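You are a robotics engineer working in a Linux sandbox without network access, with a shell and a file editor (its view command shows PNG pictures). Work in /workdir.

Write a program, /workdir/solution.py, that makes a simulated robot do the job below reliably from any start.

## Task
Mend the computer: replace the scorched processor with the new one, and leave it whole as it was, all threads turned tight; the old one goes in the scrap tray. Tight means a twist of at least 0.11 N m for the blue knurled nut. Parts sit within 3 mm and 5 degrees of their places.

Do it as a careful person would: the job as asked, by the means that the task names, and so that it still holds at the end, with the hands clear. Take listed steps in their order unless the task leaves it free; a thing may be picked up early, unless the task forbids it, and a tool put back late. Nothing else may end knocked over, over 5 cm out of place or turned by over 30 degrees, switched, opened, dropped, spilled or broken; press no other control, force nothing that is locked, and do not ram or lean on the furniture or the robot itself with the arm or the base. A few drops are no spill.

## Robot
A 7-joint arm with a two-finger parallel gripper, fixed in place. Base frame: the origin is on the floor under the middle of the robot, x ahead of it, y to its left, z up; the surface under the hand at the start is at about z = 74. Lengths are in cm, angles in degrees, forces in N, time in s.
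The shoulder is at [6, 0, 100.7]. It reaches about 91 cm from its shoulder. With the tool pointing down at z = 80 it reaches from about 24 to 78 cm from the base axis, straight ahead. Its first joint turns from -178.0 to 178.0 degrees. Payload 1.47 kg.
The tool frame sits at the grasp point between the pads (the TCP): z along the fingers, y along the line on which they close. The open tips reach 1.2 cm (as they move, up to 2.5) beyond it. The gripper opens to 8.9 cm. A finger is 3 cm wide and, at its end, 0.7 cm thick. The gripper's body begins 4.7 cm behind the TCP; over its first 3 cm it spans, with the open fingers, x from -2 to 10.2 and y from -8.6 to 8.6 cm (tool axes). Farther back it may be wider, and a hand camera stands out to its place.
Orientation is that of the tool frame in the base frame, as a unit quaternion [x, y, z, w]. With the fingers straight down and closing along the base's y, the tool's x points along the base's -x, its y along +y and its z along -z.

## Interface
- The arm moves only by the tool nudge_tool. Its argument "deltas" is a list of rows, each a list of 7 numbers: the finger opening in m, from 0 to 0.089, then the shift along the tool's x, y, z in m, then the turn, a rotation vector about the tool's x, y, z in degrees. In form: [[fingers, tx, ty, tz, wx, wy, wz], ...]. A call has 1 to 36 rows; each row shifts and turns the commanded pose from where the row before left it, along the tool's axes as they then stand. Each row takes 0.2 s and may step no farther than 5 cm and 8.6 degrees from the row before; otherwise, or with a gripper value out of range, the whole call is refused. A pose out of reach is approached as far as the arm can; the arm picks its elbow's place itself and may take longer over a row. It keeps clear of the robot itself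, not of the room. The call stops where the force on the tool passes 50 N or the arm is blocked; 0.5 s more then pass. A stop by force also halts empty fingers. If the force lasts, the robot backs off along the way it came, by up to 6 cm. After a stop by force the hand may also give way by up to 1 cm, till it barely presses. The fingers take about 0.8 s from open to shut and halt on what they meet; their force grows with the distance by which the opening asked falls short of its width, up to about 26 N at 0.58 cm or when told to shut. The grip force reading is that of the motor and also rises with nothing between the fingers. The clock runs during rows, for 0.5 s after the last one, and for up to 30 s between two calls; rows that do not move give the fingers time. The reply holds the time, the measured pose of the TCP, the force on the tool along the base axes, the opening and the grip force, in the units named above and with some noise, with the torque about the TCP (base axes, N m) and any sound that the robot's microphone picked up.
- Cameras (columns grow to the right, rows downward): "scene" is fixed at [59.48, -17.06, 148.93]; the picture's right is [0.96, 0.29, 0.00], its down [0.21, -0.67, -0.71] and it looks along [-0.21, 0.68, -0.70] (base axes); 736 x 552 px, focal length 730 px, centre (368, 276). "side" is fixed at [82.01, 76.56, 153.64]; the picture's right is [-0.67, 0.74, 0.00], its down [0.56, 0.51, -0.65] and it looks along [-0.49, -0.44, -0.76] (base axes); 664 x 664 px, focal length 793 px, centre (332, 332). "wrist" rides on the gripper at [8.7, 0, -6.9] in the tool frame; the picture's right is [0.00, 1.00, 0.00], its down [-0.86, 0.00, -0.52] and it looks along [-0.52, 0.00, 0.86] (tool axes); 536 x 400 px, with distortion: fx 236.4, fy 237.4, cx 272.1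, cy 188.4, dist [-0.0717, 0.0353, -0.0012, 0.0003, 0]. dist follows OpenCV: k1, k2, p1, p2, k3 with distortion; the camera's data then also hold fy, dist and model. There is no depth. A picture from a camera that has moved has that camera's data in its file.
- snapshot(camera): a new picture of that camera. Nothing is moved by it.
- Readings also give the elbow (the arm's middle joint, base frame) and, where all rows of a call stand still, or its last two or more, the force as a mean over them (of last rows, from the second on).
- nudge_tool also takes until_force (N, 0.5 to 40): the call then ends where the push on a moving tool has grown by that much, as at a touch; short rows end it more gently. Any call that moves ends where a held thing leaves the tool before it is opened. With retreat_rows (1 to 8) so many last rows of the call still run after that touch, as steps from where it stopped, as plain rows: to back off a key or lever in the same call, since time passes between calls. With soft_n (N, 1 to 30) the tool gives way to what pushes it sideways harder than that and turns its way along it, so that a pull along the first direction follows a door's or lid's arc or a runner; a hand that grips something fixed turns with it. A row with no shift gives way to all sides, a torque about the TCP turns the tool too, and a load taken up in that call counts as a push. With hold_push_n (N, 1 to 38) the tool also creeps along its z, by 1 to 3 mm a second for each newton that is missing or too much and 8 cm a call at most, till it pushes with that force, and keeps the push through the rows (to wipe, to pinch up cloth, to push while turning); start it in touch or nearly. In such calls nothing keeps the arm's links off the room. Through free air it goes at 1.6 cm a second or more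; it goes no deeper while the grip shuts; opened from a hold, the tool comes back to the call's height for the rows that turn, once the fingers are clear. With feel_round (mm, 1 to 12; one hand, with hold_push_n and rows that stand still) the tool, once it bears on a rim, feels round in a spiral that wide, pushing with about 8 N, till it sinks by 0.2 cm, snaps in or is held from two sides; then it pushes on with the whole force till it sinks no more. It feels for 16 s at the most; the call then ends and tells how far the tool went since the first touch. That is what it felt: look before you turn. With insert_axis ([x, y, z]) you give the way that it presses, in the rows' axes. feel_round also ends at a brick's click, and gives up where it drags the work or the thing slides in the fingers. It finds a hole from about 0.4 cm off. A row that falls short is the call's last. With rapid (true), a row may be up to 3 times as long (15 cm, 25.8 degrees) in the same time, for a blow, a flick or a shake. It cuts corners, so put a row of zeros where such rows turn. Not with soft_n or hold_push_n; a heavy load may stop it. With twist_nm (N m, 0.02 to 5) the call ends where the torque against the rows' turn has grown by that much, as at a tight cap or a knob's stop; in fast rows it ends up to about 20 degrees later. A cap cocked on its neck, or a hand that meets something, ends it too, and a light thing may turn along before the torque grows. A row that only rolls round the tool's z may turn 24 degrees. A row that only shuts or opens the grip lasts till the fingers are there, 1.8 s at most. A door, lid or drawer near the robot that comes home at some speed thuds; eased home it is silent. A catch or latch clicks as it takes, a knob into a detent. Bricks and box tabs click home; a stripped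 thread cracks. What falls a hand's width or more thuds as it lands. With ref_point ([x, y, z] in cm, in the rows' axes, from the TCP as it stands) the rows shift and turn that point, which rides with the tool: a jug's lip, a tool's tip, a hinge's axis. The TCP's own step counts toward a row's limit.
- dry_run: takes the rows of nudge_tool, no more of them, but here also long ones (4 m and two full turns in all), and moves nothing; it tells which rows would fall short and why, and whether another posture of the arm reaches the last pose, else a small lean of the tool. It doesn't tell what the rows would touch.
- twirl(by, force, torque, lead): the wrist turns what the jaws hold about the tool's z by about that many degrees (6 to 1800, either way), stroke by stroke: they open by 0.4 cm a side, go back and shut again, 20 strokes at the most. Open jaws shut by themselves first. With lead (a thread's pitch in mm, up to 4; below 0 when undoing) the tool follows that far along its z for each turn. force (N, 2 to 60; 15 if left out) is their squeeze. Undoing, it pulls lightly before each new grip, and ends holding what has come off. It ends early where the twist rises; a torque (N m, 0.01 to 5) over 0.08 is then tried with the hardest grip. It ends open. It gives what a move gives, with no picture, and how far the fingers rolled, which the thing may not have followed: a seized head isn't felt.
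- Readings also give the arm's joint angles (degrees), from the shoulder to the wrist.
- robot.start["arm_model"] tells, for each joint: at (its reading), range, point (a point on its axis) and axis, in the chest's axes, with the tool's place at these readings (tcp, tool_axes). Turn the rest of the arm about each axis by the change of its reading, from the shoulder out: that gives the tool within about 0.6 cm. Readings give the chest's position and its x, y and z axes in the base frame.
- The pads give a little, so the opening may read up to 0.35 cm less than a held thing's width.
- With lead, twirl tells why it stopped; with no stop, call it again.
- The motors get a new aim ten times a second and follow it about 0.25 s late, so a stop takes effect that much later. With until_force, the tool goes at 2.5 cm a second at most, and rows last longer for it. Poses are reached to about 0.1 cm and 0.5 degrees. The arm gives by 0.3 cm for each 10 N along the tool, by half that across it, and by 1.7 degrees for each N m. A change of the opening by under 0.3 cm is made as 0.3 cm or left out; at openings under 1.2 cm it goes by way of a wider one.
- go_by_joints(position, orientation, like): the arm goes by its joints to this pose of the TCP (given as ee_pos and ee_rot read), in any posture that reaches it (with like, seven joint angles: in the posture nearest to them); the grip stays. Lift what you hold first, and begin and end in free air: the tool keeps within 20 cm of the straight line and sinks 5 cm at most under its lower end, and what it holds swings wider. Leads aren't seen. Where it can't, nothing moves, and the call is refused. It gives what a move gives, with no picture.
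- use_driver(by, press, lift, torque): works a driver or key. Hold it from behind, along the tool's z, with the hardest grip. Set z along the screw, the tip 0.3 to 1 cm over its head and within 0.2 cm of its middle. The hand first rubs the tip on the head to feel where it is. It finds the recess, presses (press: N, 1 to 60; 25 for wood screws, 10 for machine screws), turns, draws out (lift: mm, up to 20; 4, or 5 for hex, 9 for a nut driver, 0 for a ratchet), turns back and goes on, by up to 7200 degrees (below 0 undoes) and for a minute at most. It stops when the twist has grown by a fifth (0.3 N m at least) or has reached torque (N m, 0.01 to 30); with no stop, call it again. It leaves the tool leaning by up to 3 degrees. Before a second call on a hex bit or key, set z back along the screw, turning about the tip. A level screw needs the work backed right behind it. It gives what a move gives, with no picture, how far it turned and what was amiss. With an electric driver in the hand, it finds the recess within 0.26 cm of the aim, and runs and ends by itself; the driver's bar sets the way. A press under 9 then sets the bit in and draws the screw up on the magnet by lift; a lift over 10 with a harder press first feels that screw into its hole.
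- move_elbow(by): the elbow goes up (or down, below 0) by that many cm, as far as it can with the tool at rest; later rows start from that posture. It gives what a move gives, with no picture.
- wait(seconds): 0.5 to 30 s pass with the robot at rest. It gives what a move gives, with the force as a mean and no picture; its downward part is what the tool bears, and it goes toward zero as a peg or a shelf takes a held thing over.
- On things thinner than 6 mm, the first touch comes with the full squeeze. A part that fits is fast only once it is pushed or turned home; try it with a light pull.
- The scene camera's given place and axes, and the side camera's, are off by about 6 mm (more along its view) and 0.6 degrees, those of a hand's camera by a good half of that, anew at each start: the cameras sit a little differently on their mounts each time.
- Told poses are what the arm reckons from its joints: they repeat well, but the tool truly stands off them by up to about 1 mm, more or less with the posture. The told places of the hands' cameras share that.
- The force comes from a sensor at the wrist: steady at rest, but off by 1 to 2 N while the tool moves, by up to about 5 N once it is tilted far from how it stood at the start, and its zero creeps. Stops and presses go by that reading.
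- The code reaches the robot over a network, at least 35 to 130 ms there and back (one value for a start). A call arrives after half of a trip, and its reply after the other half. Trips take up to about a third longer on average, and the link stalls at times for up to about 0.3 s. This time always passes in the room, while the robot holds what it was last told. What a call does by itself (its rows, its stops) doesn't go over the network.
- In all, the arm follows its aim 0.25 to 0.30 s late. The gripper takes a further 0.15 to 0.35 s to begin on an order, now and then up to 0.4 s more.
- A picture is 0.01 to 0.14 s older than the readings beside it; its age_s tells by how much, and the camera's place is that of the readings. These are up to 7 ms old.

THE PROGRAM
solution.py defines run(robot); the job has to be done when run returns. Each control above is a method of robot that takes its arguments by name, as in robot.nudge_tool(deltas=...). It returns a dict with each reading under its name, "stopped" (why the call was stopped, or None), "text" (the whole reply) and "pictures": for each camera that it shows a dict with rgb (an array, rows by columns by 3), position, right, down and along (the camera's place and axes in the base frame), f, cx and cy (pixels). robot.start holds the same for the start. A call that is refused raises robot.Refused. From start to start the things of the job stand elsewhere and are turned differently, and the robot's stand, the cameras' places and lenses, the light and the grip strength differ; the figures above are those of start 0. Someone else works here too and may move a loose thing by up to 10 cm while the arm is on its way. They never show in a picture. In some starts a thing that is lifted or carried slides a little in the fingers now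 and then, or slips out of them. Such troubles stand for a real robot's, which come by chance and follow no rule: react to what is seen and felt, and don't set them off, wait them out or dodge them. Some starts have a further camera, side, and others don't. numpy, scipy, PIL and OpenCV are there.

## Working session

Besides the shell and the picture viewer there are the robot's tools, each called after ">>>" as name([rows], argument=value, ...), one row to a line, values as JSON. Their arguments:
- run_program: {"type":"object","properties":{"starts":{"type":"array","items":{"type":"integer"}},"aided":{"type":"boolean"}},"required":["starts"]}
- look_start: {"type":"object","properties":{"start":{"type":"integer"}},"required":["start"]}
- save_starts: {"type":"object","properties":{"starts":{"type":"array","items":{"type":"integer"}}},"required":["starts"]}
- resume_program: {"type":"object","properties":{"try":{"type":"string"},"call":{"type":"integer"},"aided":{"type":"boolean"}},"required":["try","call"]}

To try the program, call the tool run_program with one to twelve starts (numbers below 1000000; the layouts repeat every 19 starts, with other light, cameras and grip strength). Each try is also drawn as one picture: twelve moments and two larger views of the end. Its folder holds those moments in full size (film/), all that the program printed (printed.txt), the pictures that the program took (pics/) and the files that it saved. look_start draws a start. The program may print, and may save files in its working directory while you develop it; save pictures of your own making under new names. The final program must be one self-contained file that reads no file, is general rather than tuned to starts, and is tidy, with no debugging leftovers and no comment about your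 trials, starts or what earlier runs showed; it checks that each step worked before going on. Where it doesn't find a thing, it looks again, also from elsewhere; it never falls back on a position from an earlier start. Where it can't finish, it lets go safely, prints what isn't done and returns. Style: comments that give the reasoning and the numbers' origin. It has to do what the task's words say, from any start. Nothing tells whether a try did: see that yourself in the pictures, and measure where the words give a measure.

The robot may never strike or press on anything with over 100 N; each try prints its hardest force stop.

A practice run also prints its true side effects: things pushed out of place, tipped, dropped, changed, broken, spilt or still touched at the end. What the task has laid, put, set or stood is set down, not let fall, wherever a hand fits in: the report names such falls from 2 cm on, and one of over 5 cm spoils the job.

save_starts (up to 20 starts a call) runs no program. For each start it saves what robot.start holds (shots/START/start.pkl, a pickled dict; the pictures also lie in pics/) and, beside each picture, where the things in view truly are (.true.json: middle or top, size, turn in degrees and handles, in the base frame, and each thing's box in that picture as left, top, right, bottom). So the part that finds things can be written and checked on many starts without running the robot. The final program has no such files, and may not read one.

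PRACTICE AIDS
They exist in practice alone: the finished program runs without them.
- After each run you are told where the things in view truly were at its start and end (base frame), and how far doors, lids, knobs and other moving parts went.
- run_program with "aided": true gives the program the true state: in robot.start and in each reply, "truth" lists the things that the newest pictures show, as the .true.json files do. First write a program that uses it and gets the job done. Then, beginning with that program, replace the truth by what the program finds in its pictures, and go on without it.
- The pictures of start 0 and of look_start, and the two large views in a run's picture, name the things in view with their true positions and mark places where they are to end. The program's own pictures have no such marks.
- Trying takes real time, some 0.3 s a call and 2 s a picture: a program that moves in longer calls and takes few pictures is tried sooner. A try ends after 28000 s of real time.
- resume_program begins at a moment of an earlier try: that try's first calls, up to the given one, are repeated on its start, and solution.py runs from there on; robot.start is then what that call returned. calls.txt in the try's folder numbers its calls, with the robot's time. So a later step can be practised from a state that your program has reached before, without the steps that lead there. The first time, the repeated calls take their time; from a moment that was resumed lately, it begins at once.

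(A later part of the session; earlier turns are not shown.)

```bash
cd /workdir && cat src/h_job.py
```

```text
# ---------------------------------------------------------------- the job

PITCH = 0.08  # of the studs' thread; a nut sits on a little over six turns of it
STROKE = 240  # what the last joint turns at a time, 55 degrees short of each stop
TIGHT = 0.11  # N m, as asked


class Job(Bench):
    def __init__(self, robot):
        super().__init__(robot)
        self.rng = np.random.default_rng(0)
        self.tight = self.done = False

    # ------------------------------------------------------------ taking up and putting down

    def planner(self, part):
        return Planner(self.arm, self.room.furnish(self.known(part)), part, self.rng)

    def hold_for(self, part):
        planner = self.planner(part)
        return planner.usual_hold(part.pose, self.headings[0]) or planner.any_hold(part.pose)

    def pick(self, part, hold):
        """Grip a part, after a last look at it from just above, and lift it free."""
        if hold is None:
            self.shove(part)
            raise Failed(f'the {part.name} could not be gripped where it lay')
        way = way_out(part.pose @ hold.tool)
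        self.arm.open(hold.width + GAP)
        self.go(pose(4.5 * way) @ part.pose @ hold.tool)
        if not self.look(part, [self.picture()]):
            raise Failed(f'the {part.name} is not where it was')
        tool = part.pose @ hold.tool
        self.arm.settle(pose((2 * part.body[2] + 0.3 if hold.usual else 4.5) * way) @ tool, 0.05)
        if not (self.arm.feel_to(tool[2, 3], 0.25, way) and self.arm.shut_on(hold.width)):
            part.lost = True
            raise Failed(f'the fingers missed the {part.name}')
        # The fingers push the part to the middle, but leave it as high and as far along as it was.
        self.take(part, hold._replace(tool=hold.tool @ pose((inverse(tool) @ self.arm.pose)[:3, 3] * (1, 0, 1))))
        self.lift()

    def shove(self, part):
        """Push a part into the open with the shut fingertips, too lightly to shift the case. It has then to be found anew."""
        plan = self.planner(part).shove(part.pose)
        if plan:
            tool, push = plan
            self.arm.open(0)
            self.go(raised(tool, 2))
            self.arm.settle(raised(tool, 2), 0.05)
            if self.arm.feel_to(tool[2, 3], 0.15):
                self.arm.shift(push, 0.3, until_force=5)
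                self.arm.shift(-0.3 * unit(push), 0.3)
        part.lost = True

    def take(self, part, hold):
        self.held, part.hold, part.home = part, hold, False
        part.grasp_seen = self.see_grasp(self.picture(), hold.tool, 1)

    def lift(self):
        """Draw the held part straight up, off the studs or out of the socket; 10 N would not lift the case."""
        points = apply(self.arm.pose @ inverse(self.held.hold.tool), self.held.points)
        rise = 0.4 - self.room.furnish(self.known(self.held)).clearance(points, 0.15)
        if rise > 0.05 and not self.arm.shift(rise * UP, 0.5, until_force=10):
            raise Failed(f'the {self.held.name} is stuck')

    def let_go(self):
        """Open the fingers and draw them off."""
        if self.held:
            self.held.pose, self.held = self.arm.pose @ inverse(self.held.hold.tool), None
        if self.arm.asked < self.arm.width - 0.2 or self.arm.held_width:
            self.arm.open(min(self.arm.width + GAP, 8.89))
        self.arm.shift(4.5 * way_out(self.arm.pose), 1.0)

    def see_grasp(self, view, tool, doubt):
        """The tool's pose in the held part's frame as a picture has it, or None.

        A part can slide down and tip between the pads. One picture could not tell that from a shift across as well.
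        """
        part, T, y = self.held, view.tool @ inverse(tool), view.tool[:3, 1]
        across = unit(np.cross(y, UP))
        steps = freedom(T, (0.02, 0.04, 0.3 * doubt, 0.5, 2 * doubt ** 2, 0.7), np.c_[across, y, np.cross(across, y)])
        fit = Fit(self.evidence(part, [view]), T, steps)
        return inverse(fit.pose) @ view.tool if part.shows_in(fit) else None

    def check_grip(self, view):
        """See whether the part has slid or tipped between the pads.

        One picture at close range tells a change better than it tells the pose itself, so only the change is used.
        """
        part = self.held
        if part.grasp_seen is None:
            return
        for doubt in (1, 2.5):
            seen = self.see_grasp(view, part.grasp_seen, doubt)
            if seen is not None:
                change = seen @ inverse(part.grasp_seen)
                if length(change[:3, 3]) > 0.08 or tilt_of(change) > 2:
                    part.hold, part.grasp_seen = part.hold._replace(tool=change @ part.hold.tool), seen
                    part.pose = view.tool @ inverse(part.hold.tool)
                return

    def spot_for(self, part, point, radius, floor):
        """Where to let the held part go: as near to a point as there is room, and turned as little as may be."""
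        spots, planner = self.places(point, radius, 1.0), self.planner(part)
        spots = spots[np.argsort(length((spots - point)[:, :2]))]
        yaw = yaw_of(self.arm.pose @ inverse(part.hold.rest @ part.hold.tool))
        simple = part.hold.usual or part is self.old
        options = list(islice(planner.free_spots(spots, floor, yaw), 1 if simple else 12))
        if not options:
            raise Failed(f'there is no room to put the {part.name} down')
        return next((T for T in options if simple or planner.leads_on(T)), options[0])

    def set_down(self, part, T, into=None):
        """Lower the held part till it bears on a level floor, let go, and see how it lies."""
        self.go(raised(T @ part.hold.tool, 1.3))
        view = self.picture()
        self.check_grip(view)
        if into and self.has_moved(into, view):
            into.lost = True
            raise Failed(f'the {into.name} has been moved')
        tool = T @ part.hold.tool
        self.arm.follow([raised(tool, 1.2)], 0.5)
        self.arm.feel_to(tool[2, 3] - 0.6, 0.08)
        self.let_go()
        self.note(part, T)
        part.lost = not (part.hold.usual and self.look(part, [self.picture()]))

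    def lay_aside(self, part):
        self.set_down(part, self.spot_for(part, apply(self.frame, [(*part.spot, 0)])[0], 18, self.room.table))

    def check_case(self, views):
        if not self.look(self.case, views, (0.2, 0.2, 0, 0, 0, 1)):
            raise Failed('the case is not where it was')

    def insert(self, part):
        """Bring the held part down onto its studs or into its socket, and let go.

        The play is half a millimetre, so a miss is tried again, after a new look and a little to each side.
        """
        self.go(raised(self.case.pose @ part.seat @ part.hold.tool, part.entry + 1.2))
        for aside in np.array([(0, 0), (0, 0), (-1, 0), (1, 0), (0, 1), (0, -1), (-2, 0), (2, 0)]) * 0.07:
            view = self.picture()
            self.check_grip(view)
            self.check_case([view])
            T = self.case.pose @ level(*aside, 0) @ part.seat @ part.hold.tool
            self.arm.settle(raised(T, part.entry + 0.3), 0.025)
            if self.arm.feel_to(T[2, 3] + part.inside):
                if part.inside > 1:
                    self.arm.feel_to(T[2, 3] + 0.4, 0.3)
                self.arm.feel_to(T[2, 3] - 0.3)
                self.held, part.home, part.pose = None, True, self.case.pose @ part.seat
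                return
            self.arm.shift((T[2, 3] + part.entry + 1.2 - self.arm.z) * UP, 0.5)
        raise Failed(f'the {part.name} did not go in')

    def sits_right(self, part):
        """Whether a close look shows a part on its seat, well within the 3 mm and 5 degrees that are allowed."""
        views = self.close_views(part, part.pose)
        self.check_case(views)
        fit = self.examine(part, part.pose, views)
        off = inverse(self.case.pose @ part.seat) @ part.tidied(fit.pose, self.frame)
        return part.shows_in(fit) and length(off[:3, 3]) < 0.25 and tilt_of(off) < 3.5 and (part in self.nuts or abs(yaw_of(off)) < 4)

    # ------------------------------------------------------------ threads

    def straddle(self, nut):
        """Bring the open fingers round a nut on its stud. Gives the TCP's place for that nut when it is tight."""
        self.arm.open(2 * nut.body[1] + GAP)
        self.go(raised(self.case.pose @ nut.seat @ nut.usual[0], 4.5))
        self.check_case([self.picture()])
        T = self.case.pose @ nut.seat @ nut.usual[0]
        self.arm.settle(raised(T, 2.3), 0.05)
        if not self.arm.feel_to(T[2, 3] + 0.2, 0.25):
            raise Failed('something is in the way of the fingers')
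        return T[:3, 3]

    def regrip(self, nut, roll, place):
        """Open, turn the last joint back to an angle, and grip the nut anew. Gives the torque reading without load."""
        self.arm.open(2 * nut.body[1] + GAP)
        self.arm.spin_by(roll - self.arm.roll)
        self.arm.follow([pose(place, hanging(attitude(self.arm.pose)[0]))], 1)
        idle = self.arm.twist
        if not self.arm.shut_on(2 * nut.body[1]):
            nut.home, nut.lost = False, True
            raise Failed('a nut is not on its stud')
        return idle

    def comes_off(self, nut):
        """Whether a light pull draws the gripped nut off its stud; it is then in the hand."""
        if not self.arm.feel_to(self.arm.z + 0.5, 0.1):
            return False
        self.take(nut, Hold(nut.usual[0], 2 * nut.body[1], nut.rests[0], True))
        self.lift()
        return True

    def unscrew(self, nut):
        """Turn a nut off its stud. From the fifth turn on, it is tried after each stroke."""
        self.tight, place = False, self.straddle(nut)
        for stroke in range(15):
            self.regrip(nut, STROKE / 2, place + min(stroke, 9) * STROKE / 360 * PITCH * UP)
            self.arm.spin_by(-STROKE)
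            if stroke >= 7 and self.comes_off(nut):
                return
        raise Failed('a nut did not come off')

    def run_on(self, nut):
        """Turn a nut from the start of its thread to just short of the fan, which one nut alone would tip."""
        place = (self.case.pose @ nut.seat @ nut.usual[0])[:3, 3]
        for stroke in range(9):
            self.regrip(nut, -STROKE / 2, place + (0.5 - stroke * STROKE / 360 * PITCH) * UP)
            self.arm.shift(-0.05 * UP, 1)  # about 1.5 N, for the thread to catch
            if not self.arm.spin_by(STROKE, twist_nm=0.12):
                break
        if self.comes_off(nut):
            raise Failed("a nut's thread did not catch")

    def twist_home(self, nut):
        """Turn a nut by 150 degrees at most. Tells whether it took a twist of 1.3 times what is asked.

        Once it bears, the twist grows by up to 0.01 N m a degree, so the last of it is made in small steps.
        A reading scatters by 0.015 N m, so it takes two high ones.
        """
        idle, high = self.regrip(nut, -STROKE / 2, self.straddle(nut)), 0
        self.arm.spin_by(150, 7, twist_nm=0.1)
        for _ in range(int((150 - STROKE / 2 - self.arm.roll) / 4) - 2):
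            self.arm.spin_by(4)
            high += self.arm.twist - idle > 1.3 * TIGHT
            if high == 2:
                break
        self.let_go()
        return high == 2

    # ------------------------------------------------------------ the steps

    def take_out(self, part, hold=None):
        """Take a part from where it is: the scorched processor to the tray, any other to the mat."""
        if part.home and part in self.nuts:
            self.unscrew(part)
        else:
            self.pick(part, hold or self.hold_for(part))
        if part is self.old:
            self.set_down(part, self.spot_for(part, self.tray.pose[:3, 3], 4, self.room.table + 0.4), self.tray)
        else:
            self.lay_aside(part)

    def put_in(self, part):
        """Fit a part, once the one that it covers is seen to sit right. One that lies badly is first laid straight."""
        fitted = [other for other in (self.new, self.block, self.fan, *self.nuts) if other.home]
        if fitted and fitted[-1] not in self.nuts and not self.sits_right(fitted[-1]):
            fitted[-1].lost = True
            raise Failed(f'the {fitted[-1].name} does not sit right')
        hold = self.hold_for(part)
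        if hold is None or not hold.usual:
            self.take_out(part, hold)
            return
        self.pick(part, hold)
        self.insert(part)
        if part in self.nuts:
            self.run_on(part)
        self.let_go()

    def tighten(self):
        """Tighten the nuts by turns, so that the cooler stays level, till each has held its twist after the other's
        last turning; then look at them."""
        held = 0
        for nut in self.nuts * 10:
            held = held + 1 if self.twist_home(nut) else 0
            if held == 3:
                break
        for nut in self.nuts:
            if not self.sits_right(nut):
                self.take_out(nut)
                raise Failed('a nut did not go all the way down')
        if held < 3:
            raise Failed('the nuts did not get tight')
        self.tight = True

    @property
    def scrapped(self):
        old = self.old
        return (not old.lost and not self.tray.lost and old is not self.held
                and self.tray.covers(old.pose) and old.pose[2, 3] < self.room.table + 2.3)

    def left_to_do(self):
        return ([] if self.scrapped else ['put the scorched processor in the scrap tray']) + \
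            [f'fit the {part.name}' for part in (self.new, self.block, self.fan, *self.nuts) if not part.home] + \
            ([] if self.tight else ['tighten the nuts'])

    def advance(self):
        """Do the next step, going by how things lie.

        What has fallen into the case comes out first; if the stack is in the way of that, the stack comes off.
        """
        for part in self.parts:
            part.home &= not part.lost
        self.check_bench()
        strays = [part for part in self.parts if not part.home and self.case.covers(part.pose)]
        for part in strays:
            hold = self.hold_for(part)
            if hold:
                self.take_out(part, hold)
                return
        fitted = [part for part in (*self.nuts, self.fan, self.block) if part.home]
        missing = [part for part in (self.new, self.block, self.fan, *self.nuts) if not part.home]
        if fitted and (strays or self.old.home):
            self.take_out(fitted[0])
        elif strays or not self.scrapped:
            self.take_out((strays + [self.old])[0])
        elif missing:
            self.put_in(missing[0])
        elif not self.tight:
            self.tighten()
        else:
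            self.done = True

    def free_hand(self):
        """After a mishap: lay down what is still held, if need be right below, and rise clear of what may have fallen."""
        part = self.held
        if part:
            try:
                if self.arm.held_width:
                    self.lift()
                    self.lay_aside(part)
            except Failed:
                if self.arm.held_width:
                    with suppress(Failed):
                        self.arm.feel_to(self.room.table, 0.15)
            part.lost = part.lost or self.held is not None
        self.let_go()
        self.arm.shift(max(TABLE + HIGH - self.arm.z, 0) * UP, 1.5)

    def mend(self):
        """The job has a dozen steps; a mishap costs a few more. Six mishaps in a row end it."""
        mishaps = 0
        for _ in range(60):
            try:
                self.advance() if self.room else self.survey()
                mishaps = 0
            except Failed as mishap:
                print(f'Mishap: {mishap}.')
                mishaps += 1
                with suppress(Failed):
                    self.free_hand()
            if self.done or mishaps == 6:
                break


def run(robot):
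    job = Job(robot)
    job.mend()
    left = job.left_to_do()
    print('Not done: ' + '; '.join(left) + '.' if left else 'Done: the new processor is in, and both nuts are tight.')
```

```bash
cd /workdir && cp -r src src_bak_023 && cat dev/ed.py dev/hooks.py dev/drop1.py && cat dev/ob.py
```

```text
import re
class Ed:
    def __init__(s,name): s.p='/workdir/'+(name if '/' in name else [f for f in __import__('glob').glob('src/*.py',root_dir='/workdir') if f[4]==name][0]); s.t=open(s.p).read()
    def sub(s,a,b,n=1):
        assert s.t.count(a)>=1,('missing',a[:70]); assert n==0 or s.t.count(a)==n,('count',s.t.count(a),a[:70]); s.t=s.t.replace(a,b); return s
    def span(s,name):
        m=re.search(r'^( *)(@property\n *)?(def|class) '+name+r'\b.*\n',s.t,re.M); assert m,('no def',name); ind=len(m.group(1))
        e=re.search(r'\n+(?= {0,%d}\S)'%ind,s.t[m.end():]); return m.start(),(m.end()+e.start()+1 if e else len(s.t))
    def defn(s,name,new):
        a,b=s.span(name); s.t=s.t[:a]+new.lstrip('\n')+s.t[b:] if new else s.t[:a]+s.t[b:].lstrip('\n'); return s
    def after(s,name,new):
        a,b=s.span(name); s.t=s.t[:b]+new+s.t[b:]; return s
    def save(s): open(s.p,'w').write(s.t)


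# ================= development hooks (not part of the program)
import pickle as _pk, time as _tm, traceback as _tb
_LOG=open('log.txt','w'); _SH=[]; _ST={}
def _log(*a): print(*a,file=_LOG); _LOG.flush()
def _f(x,n=2): return np.round(np.asarray(x,float),n).tolist()
_NAMES={id(NUT):('nut',['blue knurled nut']),id(FAN):('fan',['processor fan']),id(BLOCK):('block',['finned cooling block']),id(CHIP):('chip',['new processor']),id(SCORCHED):('old',['scorched processor']),
 id(CASE):('case',['open computer case']),id(COMPUTER):('comp',['open computer case']),id(TRAY):('tray',['scrap tray']),id(CARRIER):('carrier',['processor carrier'])}
def _err(shape,T):
    c=[t for t in _ST.get('truth') or [] if t['name'] in _NAMES[id(shape)][1] and 'centre' in t]
    if not c: return ''
    t=min(c,key=lambda t:length(np.array(t['centre'])-T[:3,3])); d=T[:3,3]-t['centre']
    return f"err {_f(d if shape in (NUT,FAN,BLOCK,CHIP,SCORCHED) else d[:2])} yaw {wrap(yaw_of(T)-t['yaw']):.1f} ttilt {t['tilt']}"
def _short(t): return '' if not t else t.replace('stopped in row','@').replace('the force on the tool changed by as much as was asked','touch')[:90]
class _R:
    def __init__(s,r): s.r=r; s.start=r.start; s.Refused=r.Refused; s.n=0; s.t=r.start['time_s']
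    def nudge_tool(s,**k):
        r=s.r.nudge_tool(**k); s.n+=1; s.t=r['time_s']; s.last=r
        o={a:b for a,b in k.items() if a!='deltas'}
        if o or r['stopped'] or _ST.get('verbose') or (_ST.get('tag')=='twist_home' and r['grip_width']<2.7 and len(k['deltas'])<3) or 'sound' in r['text'] or 'hear' in r['text']: _log(f"   #{s.n} t{s.t:.0f} rows {len(k['deltas'])} {o} p{r['ee_pos']} F{r['ft_force']} T{r['wrist_torque'][2]} w{r['grip_width']} g{r['grasp_force']} j7 {r['joint angles'][6]}",_short(r['stopped']),*[l for l in r['text'].split('\n') if 'sound' in l or 'hear' in l])
        return r
    def snapshot(s,camera):
        r=s.r.snapshot(camera=camera); s.n+=1; t=r.get('truth'); _ST['truth']=t['things'] if isinstance(t,dict) else t
        j=_ST['job']; _SH.append(dict(tag=_ST.get('tag',''),cam=camera,pic=r['pictures'][camera],p=j.arm.pose[:3,3],R=j.arm.pose[:3,:3],w=j.arm.width,truth=_ST['truth'],camera=j.arm.pose@j.mount if camera=='wrist' else j.cameras[camera],
            lost=[k for k,x in enumerate(j.things) if x.lost],known={k:x.pose for k,x in enumerate([j.case,j.tray,j.carrier,*j.parts])},held=j.parts.index(j.held)+3 if j.held else None))
        return r
    def __getattr__(s,a): s.n+=1; return getattr(s.r,a)
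_fit0=Fit.__init__
def _fit1(s,ev,T,steps):
    _fit0(s,ev,T,steps); sh=ev[0].shape; d=inverse(T)@s.pose
    if _ST.get('ex') is not None: _ST['ex'].append(s)
    elif not _ST.get('hunt'): _log(f"  fit[{len(_SH)-1}] {_NAMES[id(sh)][0]} c{s.colour:.2f} o{s.outline:.2f} s{s.share:.2f} moved {_f(d[:3,3])} {_f(spin_of(d[:3,:3]),1)}",_err(sh,s.pose))
Fit.__init__=_fit1
_hunt0=hunt
def hunt(ev,*a,**k):
    _ST['hunt']=1; t=_tm.time(); R=_hunt0(ev,*a,**k); _ST['hunt']=0
    for s in R[:3]: _log(f"  hunt[{len(_SH)-1}] {_NAMES[id(ev[0].shape)][0]} c{s.colour:.2f} o{s.outline:.2f} s{s.share:.2f} at {_f(s.pose[:3,3],1)} tilt {tilt_of(s.pose):.0f}",_err(ev[0].shape,s.pose),'%.1fs'%(_tm.time()-t))
    return R
def _wrap(name):
    f=getattr(Job,name)
    def g(s,*a,**k):
        _ST['tag']=name; _log(f"{name} {a[0].name if a and hasattr(a[0],'name') else ''} #{s.robot.n} t{s.robot.t:.0f}")
        try: return f(s,*a,**k)
        except (Failed,Dropped) as e:
            if not getattr(e,'seen',0): e.seen=1; _log(f"!! {type(e).__name__} in {name}: {e} #{s.robot.n} p{_f(s.arm.pose[:3,3],1)}"); print(f"#{s.robot.n}",end=' ')
            raise
    setattr(Job,name,g)
for _n in 'survey feel_table find pick set_down insert unscrew run_on twist_home overview free_hand sits_right shove'.split():
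    if hasattr(Job,_n): _wrap(_n)
_any0=Planner.any_hold
def _any1(s,T):
    t=_tm.time(); h=_any0(s,T); _log(f"  any_hold tilt {tilt_of(T):.0f} ->", h and f"w{h.width} rest tilt {tilt_of(h.rest):.0f} z {h.rest[2,3]:.2f} lean up {lean_of(T@h.tool):.0f} down {lean_of(h.rest@h.tool):.0f} tip {_f(apply(h.tool,[(0,0,fingertip(h.width))])[0])}",'%.1fs'%(_tm.time()-t)); return h
Planner.any_hold=_any1
_ex0=Bench.examine
def _ex1(s,thing,T,views):
    _ST['ex']=F=[]; r=_ex0(s,thing,T,views); _ST['ex']=None; F.sort(key=lambda f:-f.score); f=F[0]; d=inverse(T)@f.pose
    _log(f"  exam[{len(_SH)-1}] {thing.name} c{f.colour:.2f} o{f.outline:.2f} s{f.share:.2f} scores {_f([x.score for x in F])} moved {_f(d[:3,3])} {_f(spin_of(d[:3,:3]),1)} z {f.pose[2,3]:.2f} tilt {tilt_of(f.pose):.0f}",_err(thing.shape,f.pose)); return r
Bench.examine=_ex1
_set0=Arm.settle
def _set1(s,T,w):
    n=s.robot.n; _set0(s,T,w); _log(f"  settle {s.robot.n-n} calls left {_f((T-s.pose)[:3,3])} {_f(spin_of(s.pose[:3,:3].T@T[:3,:3]),1)} target {_f(T[:3,3])}")
Arm.settle=_set1
_job0=Job.__init__
def _job1(s,r): _ST['job']=s; _job0(s,r)
Job.__init__=_job1
_run0=run
def run(robot):
    r=_R(robot)
    try: _run0(r)
    except Exception: _log(_tb.format_exc()); print(_tb.format_exc()[-200:])
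    finally:
        _log('fix',_f(_ST['job'].mount[:3,3]),'table',_ST['job'].room and _ST['job'].room.table); print('calls',r.n,'time',r.t); _pk.dump(_SH,open('shots.pkl','wb'))

# ---- deliberate drops (development only)
import zlib as _z
_n0=_R.nudge_tool
def _n1(s,**k):
    j=_ST.get('job')
    if 'rg' not in s.__dict__:
        s.rg=np.random.default_rng(_z.crc32(np.asarray(s.start['pictures']['scene']['rgb']).tobytes())+SEED); s.drops=set(s.rg.choice(10,NDROP,replace=False).tolist()); s.carry=0; _log('DROPS',s.drops)
    if j and j.held and _ST.get('going') and k.get('until_force')==6:
        _ST['going']=0; s.carry+=1
        if s.carry-1 in s.drops:
            rows=k['deltas']; n=int(s.rg.integers(1,len(rows)+1)); r=_n0(s,deltas=rows[:n],until_force=6); w=rows[0][0]; w0=r['grip_width']
            _n0(s,deltas=[[min(r['grip_width']/100+0.005,0.089),0,0,0,0,0,0]]); r=_n0(s,deltas=[[w,0,0,0,0,0,0]])
            print(f"<drop {j.held.name} #{s.n} z{r['ee_pos'][2]:.0f}>",end=' '); _log('DROP',j.held.name,r['ee_pos'],n,len(rows))
            return _n0(s,deltas=rows[n:],until_force=6) if r['grip_width']>w0-0.35 and rows[n:] else r
    return _n0(s,**k)
_R.nudge_tool=_n1
_go0=Bench.go
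def _go1(s,goal):
    _ST['going']=1
    try: _go0(s,goal)
    finally: _ST['going']=0
Bench.go=_go1
SEED,NDROP=1,3
# offline bench
import sys,pickle,glob,time,copy,numpy as np,cv2
sys.path.insert(0,'/workdir/dev')
for f in sorted(glob.glob('/workdir/src/[a-h]_*.py')): exec(compile(open(f).read(),f,'exec'))
np.set_printoptions(suppress=True,linewidth=200,precision=2)
_st=pickle.load(open('/workdir/shots/0/start.pkl','rb'))
class _Rb: start=_st
def shots(run): return pickle.load(open(f'/workdir/runs/{run}/shots.pkl','rb'))
def mk(s): return View(s['pic'],s['camera'],*((pose(s['p'],s['R']),s['w']) if s['cam']=='wrist' else ()))
TN=['open computer case','scrap tray','processor carrier','blue knurled nut','blue knurled nut','processor fan','finned cooling block','scorched processor','new processor']
def bench(S):
    j=Job(_Rb); k=next(i for i,s in enumerate(S) if s['known'][0] is not None and s['known'][3] is not None)
    j.frame=S[k]['known'][0]; mount=inverse(pose(S[k+1]['p'],S[k+1]['R']))@S[k+1]['camera']; V=[mk(s) for s in S[:k+1] if s['cam']=='wrist']
    for v in V: v.camera=v.tool@mount
    sc=mk(S[k]); fit=Fit([Evidence(sc,COMPUTER,[])],j.frame,freedom(j.frame,(1,1,.3,.3,.3,1))); sc.camera=j.frame@inverse(fit.pose)@sc.camera
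    j.room=Room(j.frame,V+[sc]); return j
def state(j,s):
    for k,t in enumerate(j.things): t.pose=s['known'][k]; t.lost=t.pose is None or k in s.get('lost',[])
def err(s,k,T):
    c=[t for t in s['truth'] if t['name']==TN[k] and 'centre' in t]
    if not c: return None
    t=min(c,key=lambda t:length(np.array(t['centre'])-T[:3,3])); return T[:3,3]-t['centre'],round(float(wrap(yaw_of(T)-t['yaw'])),1),t['tilt']
def desc(f): return f"c{f.colour:.2f} o{f.outline:.2f} s{f.share:.2f} ={f.score:.2f} z{f.pose[2,3]:.1f} tilt {tilt_of(f.pose):.0f}"
```

```bash
cd /workdir && cat src/*.py | awk 'length>120' | wc -l; ls; ls dev; ls tries 2>/dev/null | tail -3
```

```text
38
build.sh
dev
pics
runs
shots
solution.py
src
src_bak_023
start0
v
calib.py
cover.py
cs.py
dims.pkl
dims.py
drop1.py
e1.py
e10.py
e11.py
e12.py
e2.py
e20.py
e21.py
e22.py
e23.py
e3.py
e4.py
e5.py
e6.py
e7.py
e8.py
e9.py
ed.py
fa.pkl
fa.pkl.bad
fall.py
fb.pkl
fb.pkl.bad
fix0.pkl
geo.py
head4.py
hooks.py
lg.sh
lib0.py
multi.py
ob.py
ov.py
sheet.py
show.py
src_v17
t1.py
t10.py
t11.py
t12.py
t13.py
t14.py
t15.py
t16.py
t2.py
t3.py
t4.py
t5.py
t6.py
t7.py
t8.py
t9.py
tw.sh
v2.py
vt.py
```

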